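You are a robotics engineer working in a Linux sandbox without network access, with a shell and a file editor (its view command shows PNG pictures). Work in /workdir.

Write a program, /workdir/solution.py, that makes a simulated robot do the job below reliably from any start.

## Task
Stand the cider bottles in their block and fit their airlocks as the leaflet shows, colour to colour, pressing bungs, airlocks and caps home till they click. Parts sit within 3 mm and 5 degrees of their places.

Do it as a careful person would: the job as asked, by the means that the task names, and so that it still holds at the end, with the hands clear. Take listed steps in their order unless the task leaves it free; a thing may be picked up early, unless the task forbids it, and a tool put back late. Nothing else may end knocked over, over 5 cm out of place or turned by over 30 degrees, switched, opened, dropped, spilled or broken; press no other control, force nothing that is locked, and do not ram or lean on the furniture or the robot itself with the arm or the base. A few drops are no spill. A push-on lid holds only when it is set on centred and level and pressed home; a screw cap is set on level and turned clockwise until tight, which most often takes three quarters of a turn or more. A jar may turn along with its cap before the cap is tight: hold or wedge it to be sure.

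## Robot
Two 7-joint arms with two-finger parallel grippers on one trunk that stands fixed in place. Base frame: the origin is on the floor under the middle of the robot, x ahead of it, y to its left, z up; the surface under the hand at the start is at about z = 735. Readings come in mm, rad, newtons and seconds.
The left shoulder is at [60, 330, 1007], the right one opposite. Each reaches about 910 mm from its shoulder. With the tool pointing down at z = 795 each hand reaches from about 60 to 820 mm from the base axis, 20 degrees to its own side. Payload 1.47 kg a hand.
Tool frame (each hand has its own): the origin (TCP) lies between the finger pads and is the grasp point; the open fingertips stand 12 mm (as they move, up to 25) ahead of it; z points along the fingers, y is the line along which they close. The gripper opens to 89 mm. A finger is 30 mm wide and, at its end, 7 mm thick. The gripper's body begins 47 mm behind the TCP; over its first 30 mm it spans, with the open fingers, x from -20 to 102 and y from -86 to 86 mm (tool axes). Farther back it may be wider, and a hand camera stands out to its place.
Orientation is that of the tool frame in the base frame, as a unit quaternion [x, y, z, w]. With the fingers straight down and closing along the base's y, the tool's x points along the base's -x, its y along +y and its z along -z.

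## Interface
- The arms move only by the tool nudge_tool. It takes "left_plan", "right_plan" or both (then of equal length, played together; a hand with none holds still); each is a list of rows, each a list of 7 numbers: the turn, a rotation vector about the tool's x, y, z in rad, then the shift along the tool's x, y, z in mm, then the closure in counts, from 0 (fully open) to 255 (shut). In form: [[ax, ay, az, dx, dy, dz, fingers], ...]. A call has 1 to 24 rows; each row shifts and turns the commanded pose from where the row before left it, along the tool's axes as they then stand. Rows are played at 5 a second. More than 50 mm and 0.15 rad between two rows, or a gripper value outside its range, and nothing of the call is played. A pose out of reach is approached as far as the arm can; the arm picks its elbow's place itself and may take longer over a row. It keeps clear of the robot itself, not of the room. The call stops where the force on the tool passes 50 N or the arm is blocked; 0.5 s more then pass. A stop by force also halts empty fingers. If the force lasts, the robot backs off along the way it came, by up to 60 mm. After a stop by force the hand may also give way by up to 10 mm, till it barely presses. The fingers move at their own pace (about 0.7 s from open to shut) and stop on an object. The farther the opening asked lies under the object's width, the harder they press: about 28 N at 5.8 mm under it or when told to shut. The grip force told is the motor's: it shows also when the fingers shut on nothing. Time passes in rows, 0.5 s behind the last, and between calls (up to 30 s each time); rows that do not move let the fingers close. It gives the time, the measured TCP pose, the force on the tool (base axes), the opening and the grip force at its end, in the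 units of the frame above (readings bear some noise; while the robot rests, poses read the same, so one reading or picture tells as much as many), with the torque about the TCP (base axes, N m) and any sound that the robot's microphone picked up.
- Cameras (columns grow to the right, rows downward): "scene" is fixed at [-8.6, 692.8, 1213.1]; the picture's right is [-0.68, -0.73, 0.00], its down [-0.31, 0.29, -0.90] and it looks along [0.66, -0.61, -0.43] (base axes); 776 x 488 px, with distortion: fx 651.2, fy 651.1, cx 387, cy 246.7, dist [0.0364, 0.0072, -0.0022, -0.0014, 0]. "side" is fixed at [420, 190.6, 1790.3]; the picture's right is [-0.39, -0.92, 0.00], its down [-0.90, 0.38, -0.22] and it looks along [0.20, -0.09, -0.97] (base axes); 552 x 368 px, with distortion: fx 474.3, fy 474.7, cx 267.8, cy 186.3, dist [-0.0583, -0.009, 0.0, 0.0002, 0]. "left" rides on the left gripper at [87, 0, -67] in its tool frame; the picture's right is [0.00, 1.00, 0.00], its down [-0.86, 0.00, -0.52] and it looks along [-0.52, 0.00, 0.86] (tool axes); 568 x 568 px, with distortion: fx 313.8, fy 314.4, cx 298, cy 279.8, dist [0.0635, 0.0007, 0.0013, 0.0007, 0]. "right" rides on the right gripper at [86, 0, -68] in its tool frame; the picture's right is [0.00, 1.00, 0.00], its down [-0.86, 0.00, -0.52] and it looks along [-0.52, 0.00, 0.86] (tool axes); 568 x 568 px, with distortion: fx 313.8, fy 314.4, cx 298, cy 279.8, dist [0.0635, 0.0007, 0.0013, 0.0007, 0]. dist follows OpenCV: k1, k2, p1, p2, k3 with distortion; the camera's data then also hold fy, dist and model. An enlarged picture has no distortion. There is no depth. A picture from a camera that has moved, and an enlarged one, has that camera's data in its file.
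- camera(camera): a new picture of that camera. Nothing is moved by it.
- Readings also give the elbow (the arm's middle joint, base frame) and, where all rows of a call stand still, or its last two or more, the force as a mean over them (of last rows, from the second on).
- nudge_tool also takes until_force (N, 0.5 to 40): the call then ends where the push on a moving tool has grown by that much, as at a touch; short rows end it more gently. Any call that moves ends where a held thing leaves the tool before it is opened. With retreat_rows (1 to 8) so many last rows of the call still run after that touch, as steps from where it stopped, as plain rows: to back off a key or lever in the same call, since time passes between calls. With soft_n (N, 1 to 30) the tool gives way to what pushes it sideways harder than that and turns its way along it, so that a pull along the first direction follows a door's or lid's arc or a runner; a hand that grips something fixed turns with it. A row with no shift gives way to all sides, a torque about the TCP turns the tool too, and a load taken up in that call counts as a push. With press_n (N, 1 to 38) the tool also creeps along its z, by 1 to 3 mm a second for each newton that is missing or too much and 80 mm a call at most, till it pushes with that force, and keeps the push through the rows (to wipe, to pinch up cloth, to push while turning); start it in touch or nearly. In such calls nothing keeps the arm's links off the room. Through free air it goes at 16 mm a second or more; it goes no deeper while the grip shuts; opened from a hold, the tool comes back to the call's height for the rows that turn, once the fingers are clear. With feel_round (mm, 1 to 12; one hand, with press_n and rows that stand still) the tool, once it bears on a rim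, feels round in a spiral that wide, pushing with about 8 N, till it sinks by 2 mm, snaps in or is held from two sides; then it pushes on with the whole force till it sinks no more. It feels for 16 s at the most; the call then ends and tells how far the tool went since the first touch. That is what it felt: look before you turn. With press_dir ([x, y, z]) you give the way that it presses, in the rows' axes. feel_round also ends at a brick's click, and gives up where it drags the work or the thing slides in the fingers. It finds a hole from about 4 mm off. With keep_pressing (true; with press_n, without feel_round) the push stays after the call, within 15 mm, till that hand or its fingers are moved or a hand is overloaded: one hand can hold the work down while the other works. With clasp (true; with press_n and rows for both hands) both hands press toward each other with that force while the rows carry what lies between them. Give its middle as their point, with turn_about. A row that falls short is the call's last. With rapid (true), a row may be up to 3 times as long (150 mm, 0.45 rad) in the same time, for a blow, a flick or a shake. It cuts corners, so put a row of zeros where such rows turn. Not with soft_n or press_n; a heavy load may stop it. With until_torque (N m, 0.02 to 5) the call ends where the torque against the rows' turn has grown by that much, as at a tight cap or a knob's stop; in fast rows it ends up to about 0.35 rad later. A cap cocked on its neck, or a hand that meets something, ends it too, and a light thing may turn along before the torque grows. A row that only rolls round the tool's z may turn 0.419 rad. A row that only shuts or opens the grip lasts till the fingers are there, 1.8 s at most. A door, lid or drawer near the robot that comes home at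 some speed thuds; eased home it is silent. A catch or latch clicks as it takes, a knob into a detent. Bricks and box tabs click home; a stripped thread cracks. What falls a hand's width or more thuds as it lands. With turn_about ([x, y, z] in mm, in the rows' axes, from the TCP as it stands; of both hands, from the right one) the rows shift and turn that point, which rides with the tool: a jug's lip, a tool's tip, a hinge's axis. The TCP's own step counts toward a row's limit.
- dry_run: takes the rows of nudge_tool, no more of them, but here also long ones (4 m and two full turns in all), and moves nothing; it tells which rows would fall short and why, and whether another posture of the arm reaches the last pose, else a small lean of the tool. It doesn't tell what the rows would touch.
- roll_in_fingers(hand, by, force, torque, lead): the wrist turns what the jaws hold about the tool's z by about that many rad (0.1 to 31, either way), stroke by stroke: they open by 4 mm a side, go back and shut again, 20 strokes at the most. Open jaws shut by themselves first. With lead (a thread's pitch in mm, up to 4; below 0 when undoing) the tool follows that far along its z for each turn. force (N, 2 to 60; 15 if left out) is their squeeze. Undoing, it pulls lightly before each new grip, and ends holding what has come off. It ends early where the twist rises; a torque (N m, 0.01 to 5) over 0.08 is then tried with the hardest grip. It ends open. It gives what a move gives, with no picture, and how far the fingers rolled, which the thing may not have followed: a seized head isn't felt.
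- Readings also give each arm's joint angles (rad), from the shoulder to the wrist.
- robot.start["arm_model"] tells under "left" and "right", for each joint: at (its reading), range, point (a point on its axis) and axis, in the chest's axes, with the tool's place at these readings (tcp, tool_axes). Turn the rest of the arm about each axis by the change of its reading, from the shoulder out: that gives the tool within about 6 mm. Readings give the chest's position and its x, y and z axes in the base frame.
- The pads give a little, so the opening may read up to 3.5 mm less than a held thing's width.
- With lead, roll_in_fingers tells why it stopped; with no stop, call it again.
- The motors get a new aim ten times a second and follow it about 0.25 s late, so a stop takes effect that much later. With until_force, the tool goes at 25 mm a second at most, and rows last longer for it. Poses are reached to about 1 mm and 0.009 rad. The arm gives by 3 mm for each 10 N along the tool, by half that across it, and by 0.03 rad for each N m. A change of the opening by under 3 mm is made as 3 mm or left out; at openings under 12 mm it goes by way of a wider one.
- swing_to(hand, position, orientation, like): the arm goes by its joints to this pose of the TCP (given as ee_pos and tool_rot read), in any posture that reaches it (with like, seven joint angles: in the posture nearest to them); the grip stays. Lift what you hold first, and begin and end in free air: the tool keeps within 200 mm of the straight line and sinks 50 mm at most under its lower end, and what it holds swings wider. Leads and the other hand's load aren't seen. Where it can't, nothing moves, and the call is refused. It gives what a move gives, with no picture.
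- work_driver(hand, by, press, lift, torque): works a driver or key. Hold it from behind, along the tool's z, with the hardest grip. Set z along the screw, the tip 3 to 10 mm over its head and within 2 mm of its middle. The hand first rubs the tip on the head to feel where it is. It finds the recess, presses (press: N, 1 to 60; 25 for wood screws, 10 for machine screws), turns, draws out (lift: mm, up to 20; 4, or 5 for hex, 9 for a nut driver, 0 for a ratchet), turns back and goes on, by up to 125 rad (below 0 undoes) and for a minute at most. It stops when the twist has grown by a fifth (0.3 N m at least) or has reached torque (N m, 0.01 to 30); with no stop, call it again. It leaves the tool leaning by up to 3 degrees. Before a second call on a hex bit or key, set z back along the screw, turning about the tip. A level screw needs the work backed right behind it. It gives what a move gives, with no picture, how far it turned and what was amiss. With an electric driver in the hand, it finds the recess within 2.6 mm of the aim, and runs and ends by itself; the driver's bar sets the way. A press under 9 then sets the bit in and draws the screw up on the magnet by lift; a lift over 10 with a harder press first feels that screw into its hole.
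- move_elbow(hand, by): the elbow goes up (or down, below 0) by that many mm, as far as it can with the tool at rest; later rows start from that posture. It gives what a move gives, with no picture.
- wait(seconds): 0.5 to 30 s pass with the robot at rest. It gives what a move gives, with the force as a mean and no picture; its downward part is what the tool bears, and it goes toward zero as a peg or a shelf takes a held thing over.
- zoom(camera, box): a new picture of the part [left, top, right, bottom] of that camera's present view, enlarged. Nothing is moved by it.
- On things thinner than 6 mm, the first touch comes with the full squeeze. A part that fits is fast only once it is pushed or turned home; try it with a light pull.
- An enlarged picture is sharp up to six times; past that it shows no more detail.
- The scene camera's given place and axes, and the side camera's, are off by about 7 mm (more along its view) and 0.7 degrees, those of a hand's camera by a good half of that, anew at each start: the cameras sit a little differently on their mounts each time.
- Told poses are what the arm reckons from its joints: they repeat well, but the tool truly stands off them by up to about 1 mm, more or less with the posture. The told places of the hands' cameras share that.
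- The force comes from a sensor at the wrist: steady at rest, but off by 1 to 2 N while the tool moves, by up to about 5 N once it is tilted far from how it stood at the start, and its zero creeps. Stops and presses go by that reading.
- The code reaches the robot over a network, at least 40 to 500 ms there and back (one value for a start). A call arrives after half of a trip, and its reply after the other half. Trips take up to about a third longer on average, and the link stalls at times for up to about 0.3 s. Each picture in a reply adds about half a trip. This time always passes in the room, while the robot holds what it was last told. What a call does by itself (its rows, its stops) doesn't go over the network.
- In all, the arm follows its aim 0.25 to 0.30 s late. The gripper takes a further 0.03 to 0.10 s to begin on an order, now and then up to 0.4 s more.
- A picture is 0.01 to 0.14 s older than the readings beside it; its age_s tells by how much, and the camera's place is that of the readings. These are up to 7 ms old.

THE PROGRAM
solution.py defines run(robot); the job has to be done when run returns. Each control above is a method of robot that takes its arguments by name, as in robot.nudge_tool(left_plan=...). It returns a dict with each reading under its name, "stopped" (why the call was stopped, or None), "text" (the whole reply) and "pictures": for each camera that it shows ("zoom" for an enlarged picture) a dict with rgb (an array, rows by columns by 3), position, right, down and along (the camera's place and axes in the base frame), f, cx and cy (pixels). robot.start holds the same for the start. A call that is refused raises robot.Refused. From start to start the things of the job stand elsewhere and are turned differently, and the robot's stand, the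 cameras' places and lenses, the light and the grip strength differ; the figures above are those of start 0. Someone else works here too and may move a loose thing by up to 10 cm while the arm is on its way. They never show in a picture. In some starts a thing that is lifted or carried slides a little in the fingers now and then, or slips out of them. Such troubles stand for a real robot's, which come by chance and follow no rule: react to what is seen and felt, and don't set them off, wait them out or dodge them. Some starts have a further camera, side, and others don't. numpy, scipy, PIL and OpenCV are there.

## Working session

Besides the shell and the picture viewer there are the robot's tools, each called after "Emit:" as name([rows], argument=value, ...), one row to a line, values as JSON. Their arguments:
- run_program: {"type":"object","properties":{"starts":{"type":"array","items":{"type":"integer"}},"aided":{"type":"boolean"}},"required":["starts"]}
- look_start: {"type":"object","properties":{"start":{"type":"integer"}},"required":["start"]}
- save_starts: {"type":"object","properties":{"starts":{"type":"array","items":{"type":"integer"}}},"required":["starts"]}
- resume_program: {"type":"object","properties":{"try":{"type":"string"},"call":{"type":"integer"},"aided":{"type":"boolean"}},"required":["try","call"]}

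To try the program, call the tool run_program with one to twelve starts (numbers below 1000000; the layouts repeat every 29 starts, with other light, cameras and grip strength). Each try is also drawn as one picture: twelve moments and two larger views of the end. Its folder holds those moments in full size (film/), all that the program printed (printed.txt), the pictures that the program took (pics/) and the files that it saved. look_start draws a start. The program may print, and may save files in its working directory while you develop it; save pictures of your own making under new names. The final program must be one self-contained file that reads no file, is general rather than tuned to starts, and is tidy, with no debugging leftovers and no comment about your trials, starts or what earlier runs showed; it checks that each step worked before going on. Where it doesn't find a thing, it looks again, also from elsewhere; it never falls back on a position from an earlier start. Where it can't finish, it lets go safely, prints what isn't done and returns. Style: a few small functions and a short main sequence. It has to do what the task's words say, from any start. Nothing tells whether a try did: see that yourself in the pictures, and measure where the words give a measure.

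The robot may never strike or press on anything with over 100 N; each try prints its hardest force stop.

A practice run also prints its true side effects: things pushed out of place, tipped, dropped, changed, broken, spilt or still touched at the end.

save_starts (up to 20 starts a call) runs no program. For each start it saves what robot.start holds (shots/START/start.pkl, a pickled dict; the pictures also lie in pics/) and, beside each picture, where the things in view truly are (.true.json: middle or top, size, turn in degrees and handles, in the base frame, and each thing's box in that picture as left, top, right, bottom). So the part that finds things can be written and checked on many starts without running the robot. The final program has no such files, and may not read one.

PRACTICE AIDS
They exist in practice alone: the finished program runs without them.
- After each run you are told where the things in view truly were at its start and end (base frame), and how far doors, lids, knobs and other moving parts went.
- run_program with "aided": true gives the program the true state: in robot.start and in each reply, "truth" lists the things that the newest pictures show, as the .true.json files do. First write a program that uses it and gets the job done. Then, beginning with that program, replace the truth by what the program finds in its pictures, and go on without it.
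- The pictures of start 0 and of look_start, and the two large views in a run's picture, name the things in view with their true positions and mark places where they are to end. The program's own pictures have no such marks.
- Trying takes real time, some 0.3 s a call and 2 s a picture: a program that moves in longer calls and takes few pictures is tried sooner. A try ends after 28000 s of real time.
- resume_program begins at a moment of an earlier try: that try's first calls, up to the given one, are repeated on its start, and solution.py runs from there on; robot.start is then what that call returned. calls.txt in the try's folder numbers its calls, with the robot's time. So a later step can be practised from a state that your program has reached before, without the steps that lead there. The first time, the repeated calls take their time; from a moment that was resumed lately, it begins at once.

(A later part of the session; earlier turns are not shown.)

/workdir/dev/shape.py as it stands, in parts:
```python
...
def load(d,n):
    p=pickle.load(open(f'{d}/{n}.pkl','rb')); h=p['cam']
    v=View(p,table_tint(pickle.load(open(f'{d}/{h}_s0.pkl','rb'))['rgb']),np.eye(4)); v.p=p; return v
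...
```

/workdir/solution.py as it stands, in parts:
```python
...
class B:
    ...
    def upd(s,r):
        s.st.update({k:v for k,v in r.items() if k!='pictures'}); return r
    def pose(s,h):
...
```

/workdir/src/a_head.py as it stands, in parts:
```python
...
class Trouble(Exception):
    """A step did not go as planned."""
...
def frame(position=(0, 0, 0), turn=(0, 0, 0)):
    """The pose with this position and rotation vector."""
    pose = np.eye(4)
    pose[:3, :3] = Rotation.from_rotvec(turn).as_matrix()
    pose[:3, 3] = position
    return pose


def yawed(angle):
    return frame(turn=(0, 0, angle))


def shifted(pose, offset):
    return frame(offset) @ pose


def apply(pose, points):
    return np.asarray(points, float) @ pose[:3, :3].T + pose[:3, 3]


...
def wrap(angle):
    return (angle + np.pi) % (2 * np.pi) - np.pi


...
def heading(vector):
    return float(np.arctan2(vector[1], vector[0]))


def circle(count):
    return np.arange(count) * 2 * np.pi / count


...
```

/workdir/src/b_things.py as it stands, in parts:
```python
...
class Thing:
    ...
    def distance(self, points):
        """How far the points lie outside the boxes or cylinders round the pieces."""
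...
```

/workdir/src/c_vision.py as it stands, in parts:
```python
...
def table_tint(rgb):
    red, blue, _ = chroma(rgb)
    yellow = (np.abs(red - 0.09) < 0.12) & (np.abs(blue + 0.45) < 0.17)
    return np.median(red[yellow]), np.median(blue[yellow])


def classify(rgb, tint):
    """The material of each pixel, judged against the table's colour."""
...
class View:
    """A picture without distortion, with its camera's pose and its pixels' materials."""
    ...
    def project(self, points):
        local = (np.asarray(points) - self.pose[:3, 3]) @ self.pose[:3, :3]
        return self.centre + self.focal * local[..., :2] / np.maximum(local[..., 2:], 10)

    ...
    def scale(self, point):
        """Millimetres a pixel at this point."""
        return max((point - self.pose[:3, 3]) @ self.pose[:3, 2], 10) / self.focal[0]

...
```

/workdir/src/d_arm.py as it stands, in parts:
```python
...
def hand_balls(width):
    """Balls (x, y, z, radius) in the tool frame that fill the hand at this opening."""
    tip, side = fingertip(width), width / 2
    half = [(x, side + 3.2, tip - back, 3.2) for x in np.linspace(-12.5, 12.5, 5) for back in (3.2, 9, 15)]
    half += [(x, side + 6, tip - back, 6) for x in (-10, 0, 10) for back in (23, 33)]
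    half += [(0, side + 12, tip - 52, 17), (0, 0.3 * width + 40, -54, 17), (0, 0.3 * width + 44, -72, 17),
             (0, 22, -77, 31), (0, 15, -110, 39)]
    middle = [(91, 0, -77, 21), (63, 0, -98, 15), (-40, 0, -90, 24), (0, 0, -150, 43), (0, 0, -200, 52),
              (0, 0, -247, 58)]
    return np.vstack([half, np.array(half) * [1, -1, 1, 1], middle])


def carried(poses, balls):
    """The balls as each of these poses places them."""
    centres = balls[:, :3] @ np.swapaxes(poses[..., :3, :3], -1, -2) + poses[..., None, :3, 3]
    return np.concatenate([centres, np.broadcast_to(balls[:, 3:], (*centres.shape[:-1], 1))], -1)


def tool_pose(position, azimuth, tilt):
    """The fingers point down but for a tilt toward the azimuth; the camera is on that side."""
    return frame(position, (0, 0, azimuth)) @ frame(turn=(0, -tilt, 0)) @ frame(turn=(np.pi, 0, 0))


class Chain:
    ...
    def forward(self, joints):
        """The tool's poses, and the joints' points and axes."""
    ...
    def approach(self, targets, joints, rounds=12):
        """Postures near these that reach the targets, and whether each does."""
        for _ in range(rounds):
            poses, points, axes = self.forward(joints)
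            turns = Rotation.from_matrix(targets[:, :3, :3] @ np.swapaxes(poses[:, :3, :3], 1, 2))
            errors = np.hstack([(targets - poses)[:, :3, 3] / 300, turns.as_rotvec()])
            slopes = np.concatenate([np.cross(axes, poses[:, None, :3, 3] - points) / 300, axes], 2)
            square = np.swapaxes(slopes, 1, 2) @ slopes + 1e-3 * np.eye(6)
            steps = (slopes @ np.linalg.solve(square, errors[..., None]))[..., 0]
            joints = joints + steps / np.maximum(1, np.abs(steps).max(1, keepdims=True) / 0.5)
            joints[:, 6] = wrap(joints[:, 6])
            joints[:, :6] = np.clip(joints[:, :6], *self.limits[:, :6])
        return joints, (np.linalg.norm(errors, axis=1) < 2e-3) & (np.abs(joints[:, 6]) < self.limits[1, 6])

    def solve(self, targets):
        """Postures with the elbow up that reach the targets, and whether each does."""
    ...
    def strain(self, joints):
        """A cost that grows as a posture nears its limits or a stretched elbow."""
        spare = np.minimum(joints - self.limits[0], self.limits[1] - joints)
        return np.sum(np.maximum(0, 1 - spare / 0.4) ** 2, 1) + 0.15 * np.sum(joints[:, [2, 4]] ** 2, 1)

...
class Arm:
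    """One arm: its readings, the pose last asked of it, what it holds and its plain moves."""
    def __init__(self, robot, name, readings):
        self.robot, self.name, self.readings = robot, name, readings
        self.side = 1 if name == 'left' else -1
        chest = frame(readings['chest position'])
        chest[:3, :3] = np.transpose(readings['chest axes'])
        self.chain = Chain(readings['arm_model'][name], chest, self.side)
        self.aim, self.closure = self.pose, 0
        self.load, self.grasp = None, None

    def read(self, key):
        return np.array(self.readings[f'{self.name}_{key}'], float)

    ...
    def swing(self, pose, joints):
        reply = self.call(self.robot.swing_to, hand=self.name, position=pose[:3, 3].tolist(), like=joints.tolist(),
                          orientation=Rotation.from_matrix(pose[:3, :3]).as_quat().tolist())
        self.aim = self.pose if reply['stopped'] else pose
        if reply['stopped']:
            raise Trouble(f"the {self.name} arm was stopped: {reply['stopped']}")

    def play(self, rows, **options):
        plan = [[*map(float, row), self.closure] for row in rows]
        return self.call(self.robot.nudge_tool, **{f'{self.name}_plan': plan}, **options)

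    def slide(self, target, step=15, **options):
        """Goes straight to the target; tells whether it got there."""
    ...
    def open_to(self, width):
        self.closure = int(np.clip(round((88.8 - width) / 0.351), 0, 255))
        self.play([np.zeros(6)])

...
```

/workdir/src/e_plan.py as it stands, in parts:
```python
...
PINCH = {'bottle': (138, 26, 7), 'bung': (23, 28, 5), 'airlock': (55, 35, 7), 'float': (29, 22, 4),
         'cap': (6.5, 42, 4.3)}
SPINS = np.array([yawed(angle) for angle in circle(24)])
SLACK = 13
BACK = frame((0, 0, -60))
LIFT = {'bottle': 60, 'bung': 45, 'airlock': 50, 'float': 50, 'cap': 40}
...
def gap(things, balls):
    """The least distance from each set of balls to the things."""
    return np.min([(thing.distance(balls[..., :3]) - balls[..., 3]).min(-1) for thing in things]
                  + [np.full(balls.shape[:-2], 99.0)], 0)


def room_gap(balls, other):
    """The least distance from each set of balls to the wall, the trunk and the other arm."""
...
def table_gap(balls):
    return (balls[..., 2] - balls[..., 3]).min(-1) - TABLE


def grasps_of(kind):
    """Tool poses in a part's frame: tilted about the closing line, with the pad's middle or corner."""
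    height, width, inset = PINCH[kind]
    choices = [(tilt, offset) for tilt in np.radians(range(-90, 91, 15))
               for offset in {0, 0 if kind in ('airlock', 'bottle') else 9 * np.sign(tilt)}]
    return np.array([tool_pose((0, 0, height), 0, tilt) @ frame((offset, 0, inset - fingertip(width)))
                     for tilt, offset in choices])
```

```bash
cd /workdir; python3 - <<'E'
import re
s=open('src/d_arm.py').read()
s=s.replace("""            joints[:, 6] = wrap(joints[:, 6])
            joints[:, :6] = np.clip(joints[:, :6], *self.limits[:, :6])
        return joints, (np.linalg.norm(errors, axis=1) < 2e-3) & (np.abs(joints[:, 6]) < self.limits[1, 6])""","""            joints = np.clip(joints, *self.limits)
        return joints, np.linalg.norm(errors, axis=1) < 2e-3""")
s=s.replace("""        self.load, self.grasp = None, None
""","""        self.load, self.grasp, self.other = None, None, None
""")
open('src/d_arm.py','w').write(s)
s=open('src/e_plan.py').read()
s+='''

def reach_costs(arm, part, tools, things, supports=()):
    """How awkward each tool pose at this part is, with the ways back and up; infinite if barred."""
    costs = np.full(len(tools), np.inf)
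    hand = hand_balls(PINCH[part.kind][1] + SLACK)
    free = np.flatnonzero(table_gap(carried(tools, hand)) > 1)
    stops = [tools[free], tools[free] @ BACK, shifted(tools[free], LIFT[part.kind] * UP)]
    balls = [carried(poses, hand) for poses in (*stops, (stops[0] + stops[1]) / 2, (stops[0] + stops[2]) / 2)]
    bulky = np.where(hand[:, 3] > 10, 5, 0)[:, None] * [0, 0, 0, 1]
    clear = np.min([gap(things, these + bulky) for these in balls], 0)
    clear = np.minimum(clear, table_gap(balls[0][:, hand[:, 3] > 10]) - 5)
    shut = carried(stops[0], hand_balls(PINCH[part.kind][1]))
    open_way = (clear > 0) & (gap(supports, shut) > 0.8) & (gap(supports, balls[1]) > 3)
    free, clear, stops = free[open_way], clear[open_way], [poses[open_way] for poses in stops]
    if len(free):
        joints, reached = arm.chain.solve(stops[0])
        cost = 2 * (1 + stops[0][:, 2, 2]) + arm.chain.strain(joints) + 6 / (clear + 1)
        for poses in stops[1:]:
            nearby, there = arm.chain.approach(poses, joints, 6)
            reached &= there & (room_gap(arm.balls(nearby, poses), arm.other) > 0)
            cost += np.sum((nearby - joints) ** 2, 1) + arm.chain.strain(nearby) / 2
        costs[free[reached]] = cost[reached]
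    return costs


def spun_costs(arm, part, pose, grasps, things, supports=()):
    """Tool poses and their costs for each grasp and each spin about the part's axis."""
    tools = pose @ SPINS @ grasps[:, None]
    return tools, reach_costs(arm, part, tools.reshape(-1, 4, 4), things, supports).reshape(tools.shape[:2])


def route(arm, goal, things):
    """Postures that lead the arm and its load to the goal posture, well clear of everything."""
    start, chain = arm.joints, arm.chain
    routes = [np.array([start, goal])]
    for count, level in itertools.product((2, 3, 5), (0, 940, 1000, 1060, 1120, 1190)):
        stops = np.linspace(start, goal, count)
        targets = chain.forward(stops)[0]
        targets[:, 2, 3] = np.maximum(targets[:, 2, 3], level)
        if arm.load and arm.load.kind == 'bottle':
            axes = targets[:, :3, :3] @ arm.grasp[2, :3]
            targets[:, :3, :3] = Rotation.from_rotvec(np.cross(axes, UP)).as_matrix() @ targets[:, :3, :3]
        routes.append(np.vstack([start, chain.approach(targets, stops, 8)[0], goal]))
    costs = [route_cost(arm, stops, things) for stops in routes]
    if not np.isfinite(min(costs)):
        raise Trouble(f'the {arm.name} arm has no clear way')
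    return subdivided(routes[int(np.argmin(costs))], 1.0, slice(6))[1:]


def subdivided(stops, step, which=slice(7)):
    """The postures with more between them, so that these joints turn by a step at most."""
    legs = [np.linspace(a, b, int(np.abs(b - a)[which].max() / step) + 2)[1:]
            for a, b in zip(stops, stops[1:]) if np.abs(b - a).max() > 0.01]
    return np.vstack([stops[:1], *legs] if legs else stops[[0, -1]])


def route_cost(arm, stops, things):
    path = subdivided(stops, 0.05)
    poses = arm.chain.forward(path)[0]
    balls = arm.balls(path, poses)
    clear = np.min([gap(things, balls), table_gap(balls), room_gap(balls, arm.other) + 15], 0)
    from_ends = np.linalg.norm(poses[:, None, :3, 3] - poses[[0, -1], :3, 3], axis=2)
    needed = np.min(clear[[0, -1]] - 2 + 0.15 * from_ends, 1)
    if np.any(clear < np.minimum(needed, 12)):
        return np.inf
    cost = 0.05 * len(path) + 0.2 * len(stops) + 0.1 * np.max(np.minimum(needed, 45) - clear)
    if arm.load and arm.load.kind == 'bottle':
        lean = np.arccos(np.clip(poses[:, 2, :3] @ arm.grasp[2, :3], -1, 1))
        cost += 20 * max(lean.max() - 0.1, 0)
    return cost


def travel(arm, target, things, joints=None):
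    """Brings the tool to the target by a clear route."""
    if joints is None:
        (joints,), (reached,) = arm.chain.solve(target[None])
        if not reached:
            raise Trouble(f'the {arm.name} arm cannot reach there')
    stops = route(arm, joints, things)
    for stop, pose in zip(stops, [*arm.chain.forward(stops)[0][:-1], target]):
        arm.swing(pose, stop)
'''
open('src/e_plan.py','w').write(s)
E
cat > dev/truth.py <<'E'
def things_of_truth(tr, sizes=None):
    out=[]
    for t in tr:
        n=t['name']; c=np.array(t['centre'],float); yaw=np.radians(t['yaw'])
        kind={'bottle block':'block','airlock cap':'cap','airlock holder':'holder'}.get(n,'bottle' if 'cider' in n else n)
        col='red' if 'apple' in n else 'green' if 'pear' in n else ''
        if kind=='leaflet': P=frame([c[0],c[1],735],[0,0,yaw])@frame([0,-96.5,0])
        elif kind=='holder': P=frame([c[0],c[1],735],[0,0,yaw+np.pi/2])
        elif t['tilt']>45 and t['tilt']<135: P=frame(c,[0,0,yaw+np.pi])@frame(turn=[0,np.pi/2,0])@frame([0,0,-t['size'][2]/2])
        else: P=frame([c[0],c[1],t['foot_top_z'][0]],[0,0,yaw])
        out.append(Thing(kind,col,P))
    return out
E
cat > dev/lay.py <<'E'
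import json,glob,pickle
L={}
for s in range(29):
    seen=[]
    for f in sorted(glob.glob(f'/workdir/shots/{s}/pics/*.true.json')):
        for t in json.load(open(f))['things']:
            if not any(u['name']==t['name'] and u['centre']==t['centre'] for u in seen): seen.append({k:v for k,v in t.items() if k!='box'})
    L[s]=seen; print(s,len(seen),[ (t['centre'],t['yaw']) for t in seen if t['name']=='leaflet'],end='; ')
pickle.dump(L,open('/workdir/dev/layouts.pkl','wb'))
E
python3 dev/lay.py
```

```text
0 11 []; 1 13 []; 2 13 []; 3 13 []; 4 13 []; 5 13 []; 6 12 []; 7 13 []; 8 13 []; 9 13 []; 10 11 []; 11 12 []; 12 13 []; 13 12 []; 14 12 []; 15 11 []; 16 12 []; 17 13 []; 18 13 []; 19 13 []; 20 13 []; 21 12 []; 22 13 []; 23 12 []; 24 13 []; 25 12 []; 26 12 []; 27 13 []; 28 13 []; 
```

```bash
cd /workdir; cat >> src/e_plan.py <<'E'


def transfer(arm, part, start, goal, things, supports=()):
    """The cost of this arm's best way to move the part from start to goal, and its tool pose at the start."""
    grasps = grasps_of(part.kind)
    tools, picks = spun_costs(arm, part, start, grasps, things)
    _, places = spun_costs(arm, part, goal, grasps, things, supports)
    costs = picks + (places if part.kind == 'bottle' else places.min(1, keepdims=True))
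    best = np.unravel_index(np.argmin(costs), costs.shape)
    return costs[best], tools[best]
E
cat > dev/off.py <<'E'
import sys,pickle,time
for m in ('a_head','b_things','c_vision','d_arm','e_plan'): exec(open(f'/workdir/src/{m}.py').read())
exec(open('/workdir/dev/truth.py').read())
np.set_printoptions(precision=1,suppress=True,linewidth=220)
L=pickle.load(open('/workdir/dev/layouts.pkl','rb'))
def fake_arms(s):
    st=pickle.load(open(f'/workdir/shots/{s}/start.pkl','rb')); arms=[Arm(None,h,st) for h in('left','right')]
    arms[0].other,arms[1].other=arms[1],arms[0]
    for a in arms:
        q,ok=a.chain.solve(tool_pose((340,360*a.side,1120),0,0)[None]); st[a.name+'_joint angles']=q[0]
    return arms
SEAT={'bung':134,'airlock':10,'float':53,'cap':64}
if __name__=='__main__':
  for s in map(int,sys.argv[1:]):
    arms=fake_arms(s); T=things_of_truth(L[s]); blk=[t for t in T if t.kind=='block'][0]; tower={'red':[blk],'green':[blk]}; t0=time.time(); line=f'{s:2d} '
    for kind in('bottle','bung','airlock','float','cap'):
        ps=[t for t in T if t.kind==kind]
        if kind=='bottle': ps.sort(key=lambda t:t.colour!='red')
        for col,p in zip(('red','green'),ps):
            tw=tower[col]
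            goal=blk.pose@frame((-56 if col=='red' else 56,5.8,12)) if kind=='bottle' else tw[min(len(tw)-1,3)].pose@frame((0,0,SEAT[kind]))
            others=[t for t in T if t is not p and t not in tw[1:]]
            res=[]
            for a in arms:
                G=grasps_of(kind); tools,pk=spun_costs(a,p,p.pose,G,[t for t in T if t is not p]); _,pl=spun_costs(a,p,goal,G,others,[t for t in tw[1:] if t.kind!='float'])
                c=pk+(pl if kind=='bottle' else pl.min(1,keepdims=True)); b=np.unravel_index(np.argmin(c),c.shape)
                res.append((c[b],a.name[0],np.degrees(np.arcsin(G[b[0]][0,2])),pk.min(),pl.min()))
            c=min(res); line+=f'|{kind[:2]} {c[1]}{c[0]:4.1f} {c[2]:3.0f}' if np.isfinite(c[0]) else f'|{kind[:2]} ({min(r[3] for r in res):3.1f},{min(r[4] for r in res):3.1f})'
            p.pose=goal; tw.append(p)
    print(line,f'{time.time()-t0:.0f}s',flush=True)
E
export OMP_NUM_THREADS=1; (python3 dev/off.py $(seq 0 14) > /tmp/o1 & python3 dev/off.py $(seq 15 28) > /tmp/o2; wait); cat /tmp/o1 /tmp/o2
```

```text
 0 |bo l 0.3   0|bo (0.4,0.2)|bu l 0.5   0|bu r 0.9  30|ai l 2.0  75|ai r 2.3 -60|fl l 0.5 -15|fl l 0.8  15|ca (inf,0.2)|ca r 1.0  30 13s
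 1 |bo l 0.4  15|bo l 2.0  45|bu l 0.5 -15|bu l 0.6  15|ai l 2.1 -60|ai l 2.4  75|fl l 0.5  15|fl l 0.5  15|ca l 1.0  30|ca l 1.1  30 14s
 2 |bo l 0.3   0|bo r 2.3  45|bu l 0.4   0|bu r 2.0  45|ai l 2.0 -45|ai (inf,0.2)|fl l 0.4   0|fl (0.3,0.3)|ca l 0.4   0|ca r 1.9  45 16s
 3 |bo l 1.9  45|bo (0.2,0.2)|bu (inf,0.1)|bu r 0.6 -15|ai r 2.5  75|ai r 2.4 -60|fl r 2.4  30|fl (0.2,0.4)|ca l 1.9  45|ca r 0.5  15 14s
 4 |bo l 0.4 -15|bo l 6.0 -75|bu l 0.4   0|bu r 0.5  15|ai l 2.3 -60|ai r 2.5 -60|fl l 1.0  30|fl l 0.3   0|ca r 1.0  30|ca r 0.6 -15 15s
 5 |bo l 0.4  15|bo r 1.0  30|bu l 0.5 -15|bu r 0.9  30|ai l 2.8 -75|ai r 2.9  75|fl r 1.0  30|fl r 1.0  30|ca r 1.1  30|ca r 1.0  30 17s
 6 |bo l 0.4  15|bo (0.2,0.2)|bu l 0.4  15|bu l 1.8  45|ai l 1.9  60|ai r 3.4  75|fl l 0.7  15|fl (0.2,0.2)|ca l 1.1  30|ca r 2.2  45 16s
 7 |bo l 0.4  15|bo l 3.6  60|bu l 0.4  15|bu l 1.0  30|ai l 3.5 -90|ai r 2.7  90|fl l 0.7  15|fl l 1.0  30|ca l 0.5  15|ca (0.2,0.2) 17s
 8 |bo l 0.4  15|bo r 2.3  45|bu l 0.5  15|bu r 0.5  15|ai l 2.9 -75|ai r 2.6 -75|fl l 1.0  30|fl r 1.0  30|ca l 1.1 -30|ca l 0.7  15 17s
 9 |bo r 0.5 -15|bo r 0.3   0|bu l 1.9  45|bu r 0.5   0|ai l 2.0 -60|ai r 2.0  60|fl r 0.3   0|fl r 0.4   0|ca r 1.3  30|ca r 0.4   0 17s
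10 |bo l 0.4  15|bo r 0.5  15|bu l 0.4  15|bu l 0.6  15|ai l 2.3 -75|ai (inf,0.2)|fl l 0.4  15|fl l 0.4   0|ca l 0.5  15|ca r 0.5  15 16s
11 |bo l 1.7  45|bo r 0.5  15|bu l 0.6  15|bu r 0.5  15|ai l 2.0  60|ai r 2.1 -45|fl l 0.5  15|fl r 0.5  15|ca l 0.5  15|ca l 0.4   0 16s
12 |bo r 0.5  15|bo r 0.5 -15|bu r 1.0  30|bu r 0.4   0|ai l 2.3  75|ai r 2.8 -90|fl l 1.0  30|fl r 0.5  15|ca r 0.5  15|ca r 0.5  15 15s
13 |bo l 0.6  15|bo l 2.7  60|bu l 0.3   0|bu l 0.8  15|ai l 2.5  75|ai l 3.2  60|fl l 0.5   0|fl l 0.5  15|ca l 0.4   0|ca l 0.5  15 13s
14 |bo l 0.3   0|bo (0.4,0.2)|bu l 1.0  30|bu r 0.5  15|ai l 2.5  75|ai r 2.8  90|fl l 0.4   0|fl (2.1,0.2)|ca l 0.6 -15|ca r 1.1 -15 15s
15 |bo (0.4,0.1)|bo (0.8,0.2)|bu l 0.3   0|bu r 1.9  45|ai l 1.9 -45|ai (inf,0.4)|fl l 0.4   0|fl l 1.1 -30|ca l 1.1  30|ca r 1.9  45 13s
16 |bo r 0.4  15|bo r 0.6  15|bu l 1.1  30|bu r 0.5  15|ai (inf,0.2)|ai r 1.9 -45|fl l 1.0 -30|fl r 0.7  15|ca l 1.4  30|ca r 0.6  15 15s
17 |bo l 0.5 -15|bo r 1.0 -30|bu l 0.5  15|bu r 1.0  30|ai l 2.3  60|ai r 2.5  75|fl l 0.6  15|fl r 1.0  30|ca l 0.5  15|ca r 1.1  30 14s
18 |bo (0.4,0.2)|bo (0.2,0.4)|bu l 0.4   0|bu r 2.4  45|ai l 3.0  90|ai r 3.5  75|fl l 0.5  15|fl (0.2,0.4)|ca l 0.5  15|ca (0.2,0.4) 14s
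19 |bo l 0.9  30|bo r 0.3   0|bu l 0.7  15|bu r 0.3   0|ai l 8.2  90|ai r 2.2 -75|fl r 1.0  30|fl l 0.9  30|ca l 0.6 -15|ca r 0.4   0 16s
20 |bo (0.3,0.2)|bo r 0.3   0|bu l 1.0 -30|bu r 1.0  15|ai l 3.0  90|ai r 2.6  75|fl l 1.0  30|fl r 0.4   0|ca l 1.1  30|ca r 0.5   0 17s
21 |bo l 0.3   0|bo l 2.2  45|bu l 0.3   0|bu l 0.7  15|ai l 1.8 -45|ai l 3.2 -45|fl l 1.1  15|fl r 1.3  30|ca l 0.4   0|ca l 0.5  15 16s
22 |bo l 0.4  15|bo r 1.1  30|bu l 0.5 -15|bu r 0.5 -15|ai l 3.0 -75|ai r 2.3 -75|fl l 0.5 -15|fl r 0.9  30|ca l 0.5 -15|ca r 0.5  15 17s
23 |bo l 0.5  15|bo r 1.0  30|bu l 0.5  15|bu l 0.5  15|ai l 2.0 -60|ai (inf,0.2)|fl l 0.9  30|fl r 1.0  30|ca l 1.0  30|ca r 1.1  30 17s
24 |bo (0.8,0.2)|bo r 0.3   0|bu l 0.5  15|bu r 0.5  15|ai (inf,0.2)|ai r 3.0  90|fl l 0.5  15|fl r 0.6 -15|ca l 0.5  15|ca r 0.4   0 16s
25 |bo (0.2,0.2)|bo r 0.3   0|bu r 2.1  45|bu r 0.4   0|ai l 3.3  90|ai r 1.9  60|fl r 1.3  15|fl r 1.0  15|ca r 2.3  45|ca r 0.4   0 16s
26 |bo l 1.0  30|bo r 1.0  30|bu l 1.2  30|bu r 0.5 -15|ai l 5.5  90|ai (0.2,0.2)|fl (0.3,0.2)|fl l 0.6 -15|ca l 2.2  45|ca r 1.6  30 15s
27 |bo l 0.6 -15|bo l 0.5  15|bu l 0.3   0|bu r 3.0  60|ai l 1.9 -45|ai r 7.5  90|fl l 0.3   0|fl l 0.4   0|ca l 1.1  30|ca (0.3,0.2) 14s
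28 |bo (0.1,0.2)|bo r 1.2  15|bu l 1.2  15|bu r 0.5 -15|ai l 2.0 -45|ai r 2.0 -60|fl r 1.0  30|fl r 0.6  15|ca l 0.5  15|ca r 1.0  30 13s
```

```bash
cd /workdir; cat > dev/off2.py <<'E'
exec(open('/workdir/dev/off.py').read().split("if __name__")[0])
for s,kind,i in [(0,'cap',0),(2,'airlock',1),(3,'bung',0),(10,'airlock',1),(15,'airlock',1),(16,'airlock',0),(23,'airlock',1),(24,'airlock',0),(19,'airlock',0),(27,'airlock',1),(26,'airlock',0)]:
    arms=fake_arms(s); T=things_of_truth(L[s]); p=[t for t in T if t.kind==kind][i]
    order=['bottle','bung','airlock','float','cap']
    O=[t for t in T if t is not p and (t.kind not in order or order.index(t.kind)>=order.index(kind))]
    c=apply(p.pose,(0,0,PINCH[kind][0])); sh=min(([60,330],[60,-330]),key=lambda x:np.linalg.norm(c[:2]-x)); d=c[:2]-sh
    print(s,kind,c,'dist',np.linalg.norm(d).round(),'rel heading',np.degrees(wrap(heading(p.pose[:3,2])-heading(d))).round(),'near',sorted([(round(float(t.distance(c))),t.kind) for t in O])[:2],end=' ')
    for sl,n,ins in((13,24,None),(13,48,None),(8,48,None),(8,48,4)):
        SLACK=sl; SPINS=np.array([yawed(a) for a in circle(n)]); old=PINCH[kind]
        if ins: PINCH[kind]=(*old[:2],ins)
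        print(round(min(spun_costs(a,p,p.pose,grasps_of(kind),O)[1].min() for a in arms),1),end=' '); PINCH[kind]=old
    print()
E
python3 dev/off2.py
```

```text
0 cap [792.   45.  741.5] dist 786.0 rel heading 21.0 near [(69, 'block'), (338, 'cap')] 0.9 0.9 0.9 0.9 
2 airlock [508.8  77.5 753. ] dist 515.0 rel heading -65.0 near [(46, 'block'), (143, 'float')] inf inf 3.8 2.2 
3 bung [624.6 294.4 747. ] dist 566.0 rel heading -67.0 near [(18, 'holder'), (198, 'float')] inf inf inf inf 
10 airlock [789.8 121.7 753. ] dist 759.0 rel heading -16.0 near [(116, 'float'), (150, 'cap')] inf inf inf inf 
15 airlock [881.2 191.5 753. ] dist 833.0 rel heading -76.0 near [(76, 'block'), (115, 'float')] inf inf inf 1.4 
16 airlock [625.4 131.9 753. ] dist 599.0 rel heading 172.0 near [(33, 'holder'), (129, 'block')] inf inf 1.9 1.9 
23 airlock [645.2 -40.  753. ] dist 653.0 rel heading 50.0 near [(67, 'block'), (95, 'holder')] 0.7 0.2 0.2 0.2 
24 airlock [841.2   8.7 753. ] dist 845.0 rel heading -14.0 near [(190, 'float'), (232, 'float')] inf inf inf inf 
19 airlock [684.9 269.4 753. ] dist 628.0 rel heading 31.0 near [(31, 'holder'), (174, 'cap')] 5.7 3.4 1.8 1.4 
27 airlock [ 447.9 -139.5  753. ] dist 432.0 rel heading -41.0 near [(16, 'holder'), (256, 'block')] 3.7 3.7 3.7 3.3 
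26 airlock [790.5 267.7 753. ] dist 733.0 rel heading 24.0 near [(94, 'holder'), (173, 'float')] 0.6 0.5 0.5 0.4 
```

```bash
cd /workdir; python3 - <<'E'
s=open('src/d_arm.py').read()
old=s[s.index("    half += [(0, side + 12"):s.index("    middle = [(91")]
s=s.replace(old,"""    half += [(x, side + out, tip - back, 10) for x in (-6, 6) for out, back in ((10, 46), (24, 60))]
    half += [(0, 0.35 * width + 46, -0.3 * width - 39, 14), (0, 22, -77, 31), (0, 15, -110, 39)]
""")
open('src/d_arm.py','w').write(s)
s=open('src/e_plan.py').read()
s=s.replace("SLACK = 13","SLACK = 11")
open('src/e_plan.py','w').write(s)
E
cat > dev/lay.py <<'E'
for m in ('a_head','b_things','c_vision'): exec(open(f'/workdir/src/{m}.py').read())
import json,glob,pickle
L={}
for s in range(29):
    seen=[]; st=pickle.load(open(f'/workdir/shots/{s}/start.pkl','rb'))
    for f in sorted(glob.glob(f'/workdir/shots/{s}/pics/*.true.json')):
        cam=f.split('_')[-1].split('.')[0]; rgb=st['pictures'][cam]['rgb']; lab=classify(rgb,table_tint(rgb))
        for t in json.load(open(f))['things']:
            u=[u for u in seen if u['name']==t['name'] and u['centre']==t['centre']]
            if not u: seen.append({**{k:v for k,v in t.items() if k!='box'},'vote':0}); u=[seen[-1]]
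            l,tp,r,b=t['box']; p=lab[max(tp,0):b,max(l,0):r]
            if p.size: u[0]['vote']+=float((p==5).mean()-(p==4).mean())
    for n in('bung','airlock','airlock cap'):
        ps=sorted([t for t in seen if t['name']==n],key=lambda t:t['vote'])
        if len(ps)!=2 or ps[1]['vote']-ps[0]['vote']<.15: print(s,n,[t['vote'] for t in ps])
        for t,c in zip(ps,('green','red')): t['colour']=c
    for t in seen: del t['vote']
    L[s]=seen
pickle.dump(L,open('/workdir/dev/layouts.pkl','wb'))
E
python3 dev/lay.py; sed -i "s/col='red' if 'apple' in n else 'green' if 'pear' in n else ''/col='red' if 'apple' in n else 'green' if 'pear' in n else t.get('colour','')/" dev/truth.py
cat > dev/x1.py <<'E'
import pickle
from PIL import Image
np.set_printoptions(precision=1,suppress=True,linewidth=220)
SEAT={'bung':134,'airlock':10,'float':53,'cap':64}
def rep(tag,arm):
    r=arm.readings; extra={k:v for k,v in r.items() if not k.startswith(('left_','right_','chest')) and k not in('pictures','text','truth','arm_model','time_s') and v}
    print(f"  {tag} t={r['time_s']} p={arm.pose[:3,3]} F={arm.read('force')} T={np.round(arm.read('ft_torque'),2).tolist()} w={arm.width} g={arm.read('gripper_force')}",extra)
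    for k in extra: r.pop(k)
def snap(robot,name,cam,X=None,size=90):
    if X is None: p=robot.camera(camera=cam); 
    else:
        v=View(robot.camera(camera=cam)['pictures'][cam],(0,0),np.eye(4)); c=v.project(X); k=size/v.scale(X)
        p=robot.zoom(camera=cam,box=[int(x) for x in np.clip([*(c-k),*(c+k)],0,[*v.size,*v.size])])
    pic=list(p['pictures'].values())[0]; Image.fromarray(pic['rgb']).save(name+'.png'); pickle.dump(pic,open(name+'.pkl','wb')); return p
def settle(arm,target):
    for _ in range(2):
        err=target@np.linalg.inv(arm.pose); d=(target-arm.pose)[:3,3]
        print('    err',d,np.degrees(Rotation.from_matrix(err[:3,:3]).as_rotvec()))
        if np.linalg.norm(d)<0.3: break
        arm.slide(err@arm.aim)
def run(robot):
    readings=dict(robot.start); arms=[Arm(robot,h,readings) for h in('left','right')]
    arms[0].other,arms[1].other=arms[1],arms[0]
    blk=[t for t in robot.start['truth'] if t['name']=='bottle block'][0]
    lay=[l for l in LAYOUTS.values() if any(t['name']=='bottle block' and np.abs(np.subtract(t['centre'],blk['centre'])).max()<2 for t in l)][0]
    T=things_of_truth(lay); blk=[t for t in T if t.kind=='block'][0]; tower={'red':[blk],'green':[blk]}
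    def park(a): travel(a,tool_pose((340,360*a.side,1120),0,0),[t for t in T if t is not a.load])
    for a in arms: park(a)
    for kind in KINDS:
        for col in('red','green'):
            p=[t for t in T if t.kind==kind and t.colour in(col,'') and t not in tower['red']][0]; tw=tower[col]
            goal=blk.pose@frame((-56 if col=='red' else 56,5.8,12)) if kind=='bottle' else tw[min(len(tw)-1,3)].pose@frame((0,0,SEAT[kind]))
            rest=[t for t in T if t is not p]; sup=[t for t in tw[1:] if t.kind!='float']; others=[t for t in rest if t not in tw[1:]]
            best=[]
            for a in arms:
                G=grasps_of(kind); tools,pk=spun_costs(a,p,p.pose,G,rest); _,pl=spun_costs(a,p,goal,G,others,sup)
                c=pk+(pl if kind=='bottle' else pl.min(1,keepdims=True)); b=np.unravel_index(np.argmin(c),c.shape); best.append((c[b],a.name,a,tools[b]))
            cost,_,arm,tool=min(best); G=np.linalg.inv(p.pose)@tool
            print('==',col,kind,arm.name,round(cost,1),'phi',np.degrees(np.arcsin(np.linalg.norm(G[:2,2]))).round()*np.sign(G[2,0]))
            park(arm.other)
            arm.open_to(PINCH[kind][1]+SLACK); travel(arm,tool@BACK,T)
            arm.slide(tool,until_force=10); settle(arm,tool); rep('at',arm)
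            arm.open_to(0); rep('shut',arm)
            arm.load,arm.grasp=p,np.linalg.inv(p.pose)@arm.pose
            arm.slide(shifted(arm.aim,LIFT[kind]*UP)); rep('lifted',arm)
            snap(robot,f'{col}_{kind}_held',arm.name)
            if kind=='bottle': place=goal@arm.grasp
            else:
                tools,c=spun_costs(arm,p,goal,G[None],others,sup); place=goal@SPINS[np.argmin(c[0])]@arm.grasp
            travel(arm,shifted(place,LIFT[kind]*UP),rest)
            ENTER={'bottle':34,'bung':16,'airlock':20,'float':22,'cap':11}[kind]
            hover=shifted(place,(ENTER+5)*UP); arm.slide(hover); settle(arm,hover); rep('hover',arm)
            snap(robot,f'{col}_{kind}_hover',arm.name)
            r=snap(robot,f'{col}_{kind}_scene','scene',apply(goal,(0,0,ENTER)),60); show(r,kind)
            ok=arm.slide(shifted(arm.aim,-(ENTER+5+(0 if kind=='float' else 4))*UP),step=3,until_force=4); rep(f'touch {(arm.pose-place)[:3,3]}',arm)
            if kind!='float':
              for n in ((6,) if kind=='bottle' else (8,16,24,34)):
                r=arm.play([np.zeros(6)]*6,press_n=n,press_dir=(-arm.pose[2,:3]).tolist()); rep(f'press{n} {(arm.pose-place)[:3,3]}',arm)
                if n==8: print(r['text'])
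            arm.aim=arm.pose
            arm.open_to(PINCH[kind][1]+SLACK); rep('open',arm); arm.load=None
            arm.slide(arm.aim@BACK); p.pose=goal; tw.append(p)
            r=snap(robot,f'{col}_{kind}_done',arm.name); show(r,kind); print('  goal',goal[:3,3])
    for a in arms: park(a)
def show(r,kind):
    for t in r.get('truth') or []:
        if kind in t['name'] and t['foot_top_z'][0]>736 and (kind!='airlock' or t['name']==kind): print('   truth',t['centre'],t['yaw'],t['tilt'],t['foot_top_z'])
KINDS=('bottle','bung','airlock','float','cap')
E
cat > dev/mk.sh <<'E'
#!/bin/bash
# mk.sh devfile modules...
cd /workdir; d=$1; shift
(for m in "$@"; do cat src/$m*.py; echo; echo; done; cat dev/truth.py; python3 -c "import pickle;print('LAYOUTS=',pickle.load(open('dev/layouts.pkl','rb')))"; cat dev/$d.py) > solution.py; python3 -m py_compile solution.py
E
chmod +x dev/mk.sh; dev/mk.sh x1 a b c d e
```

```text
Traceback (most recent call last):
  File "/workdir/dev/lay.py", line 11, in <module>
    l,tp,r,b=t['box']; p=lab[max(tp,0):b,max(l,0):r]
             ~^^^^^^^
KeyError: 'box'
```

Emit:
run_program(starts=[12], aided=true)

```text
start 12: the program crashed; ended at 255 s after 161 calls; force stops 0; side effects: cider apple float is still touched; picture: runs/007_start12/film.png
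truly, at the start (base frame, mm): bottle block middle [413.0, -136.0, 758.0], turned -159.0 degrees; apple cider bottle middle [500.0, 13.0, 810.0], turned -160.0 degrees; float middle [666.0, 155.0, 752.0], turned 27.0 degrees; pear cider bottle middle [733.0, -253.0, 810.0], turned 16.0 degrees; float middle [714.0, -40.0, 752.0], turned 153.0 degrees; bung middle [592.0, 70.0, 750.0], turned 157.0 degrees; airlock middle [498.0, 152.0, 753.0], turned -176.0 degrees; airlock cap middle [592.0, -48.0, 741.0], turned -75.0 degrees; bung middle [588.0, -262.0, 750.0], turned -131.0 degrees; airlock middle [740.0, -158.0, 753.0], turned -82.0 degrees; airlock cap middle [799.0, -408.0, 741.0], turned -139.0 degrees; airlock holder middle [644.0, 240.0, 748.0], turned -90.0 degrees; airlock holder middle [644.0, -360.0, 748.0], turned -90.0 degrees
truly, at the end (base frame, mm): bottle block middle [413.0, -136.0, 758.0], turned -159.0 degrees; apple cider bottle middle [468.0, -121.0, 822.0], turned -159.0 degrees; float middle [665.0, 155.0, 802.0], turned 27.0 degrees; pear cider bottle middle [364.0, -161.0, 822.0], turned -155.0 degrees; float middle [714.0, -40.0, 752.0], turned 153.0 degrees; bung middle [468.0, -121.0, 896.0], turned -169.0 degrees; airlock middle [468.0, -121.0, 928.0], turned 50.0 degrees; airlock cap middle [592.0, -48.0, 741.0], turned -75.0 degrees; bung middle [364.0, -161.0, 896.0], turned 178.0 degrees; airlock middle [364.0, -161.0, 928.0], turned -55.0 degrees; airlock cap middle [799.0, -408.0, 741.0], turned -139.0 degrees; airlock holder middle [644.0, 240.0, 748.0], turned -90.0 degrees; leaflet middle [905.0, 64.0, 868.0], turned -91.0 degrees
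que: [0.1, -0.06, 0.05]
right_gripper_width: 34.3
right_gripper_force: 28.0
right_joint angles: [-0.248, 0.298, 0.005, 2.311, 1.035, 1.862, 0.457]
right_elbow: [192.1, -362.9, 1272.0]
right joints allow a turn about the tool's z of: [2.618, -3.491]
chest position: [-0.1, -0.1, 1007.1]
chest axes: [[1.0, 0.0, 0.0001], [0.0, 1.0, 0.0], [-0.0001, 0.0, 1.0]]
  press16 [ 0.7 -0.4  2.1] t=228.7 p=[ 370.  -177.8  947.7] F=[ 0.9 -2.7 16. ] T=[0.15, 0.04, 0.02] w=34.3 g=28.1 {"right joints allow a turn about the tool's z of": [2.618, -3.491]}
  press24 [ 0.7 -0.6  1.1] t=230.6 p=[ 370.  -178.   946.7] F=[-0.1 -3.3 22.5] T=[0.12, 0.02, 0.1] w=34.3 g=27.8 {"right joints allow a turn about the tool's z of": [2.618, -3.491], 'heard': 'snap'}
  press34 [ 0.5 -0.4  0.6] t=232.6 p=[ 369.8 -177.8  946.2] F=[-0.5 -3.3 34.6] T=[0.32, 0.16, 0.02] w=34.3 g=27.7 {"right joints allow a turn about the tool's z of": [2.618, -3.491]}
  open t=234.1 p=[ 369.6 -177.8  946.3] F=[0. 0. 0.] T=[0.04, 0.0, 0.03] w=46.3 g=0.0 {"right joints allow a turn about the tool's z of": [2.618, -3.491]}
   truth [468.0, -121.0, 928.0] 50.0 0 [891.0, 966.0]
   truth [364.0, -161.0, 928.0] -55.0 0 [891.0, 966.0]
  goal [ 362.8 -161.5  891. ]
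== red float left 1.0 phi 30.0
    err [ 0.1 -0.3  0.8] [-0.1 -0.   0.1]
    err [-0.6  0.7 -1. ] [-0.1 -0.   0.1]
  at t=251.4 p=[666.3 157.8 786.4] F=[-0.3  0.2  0.1] T=[-0.02, -0.07, 0.0] w=33.6 g=0.1 {"right joints allow a turn about the tool's z of": [2.618, -3.491], "left joints allow a turn about the tool's z of": [1.571, -5.236]}
  shut t=252.5 p=[666.5 157.8 786.7] F=[-0.3  0.2  0.8] T=[-0.01, -0.1, -0.01] w=22.8 g=27.7 {"left joints allow a turn about the tool's z of": [1.571, -5.236]}
  lifted t=254.3 p=[666.7 158.2 836.5] F=[-0.3  0.1 -0.1] T=[-0.02, -0.08, 0.0] w=22.8 g=27.8 {"left joints allow a turn about the tool's z of": [1.745, -5.236]}
Traceback (most recent call last):
  File "solution.py", line 641, in run
    travel(arm,shifted(place,LIFT[kind]*UP),rest)
    ~~~~~~^^^^^^^^^^^^^^^^^^^^^^^^^^^^^^^^^^^^^^^
  File "solution.py", line 564, in travel
    stops = route(arm, joints, things)
  File "solution.py", line 531, in route
    raise Trouble(f'the {arm.name} arm has no clear way')
<run_path>.Trouble: the left arm has no clear way
```

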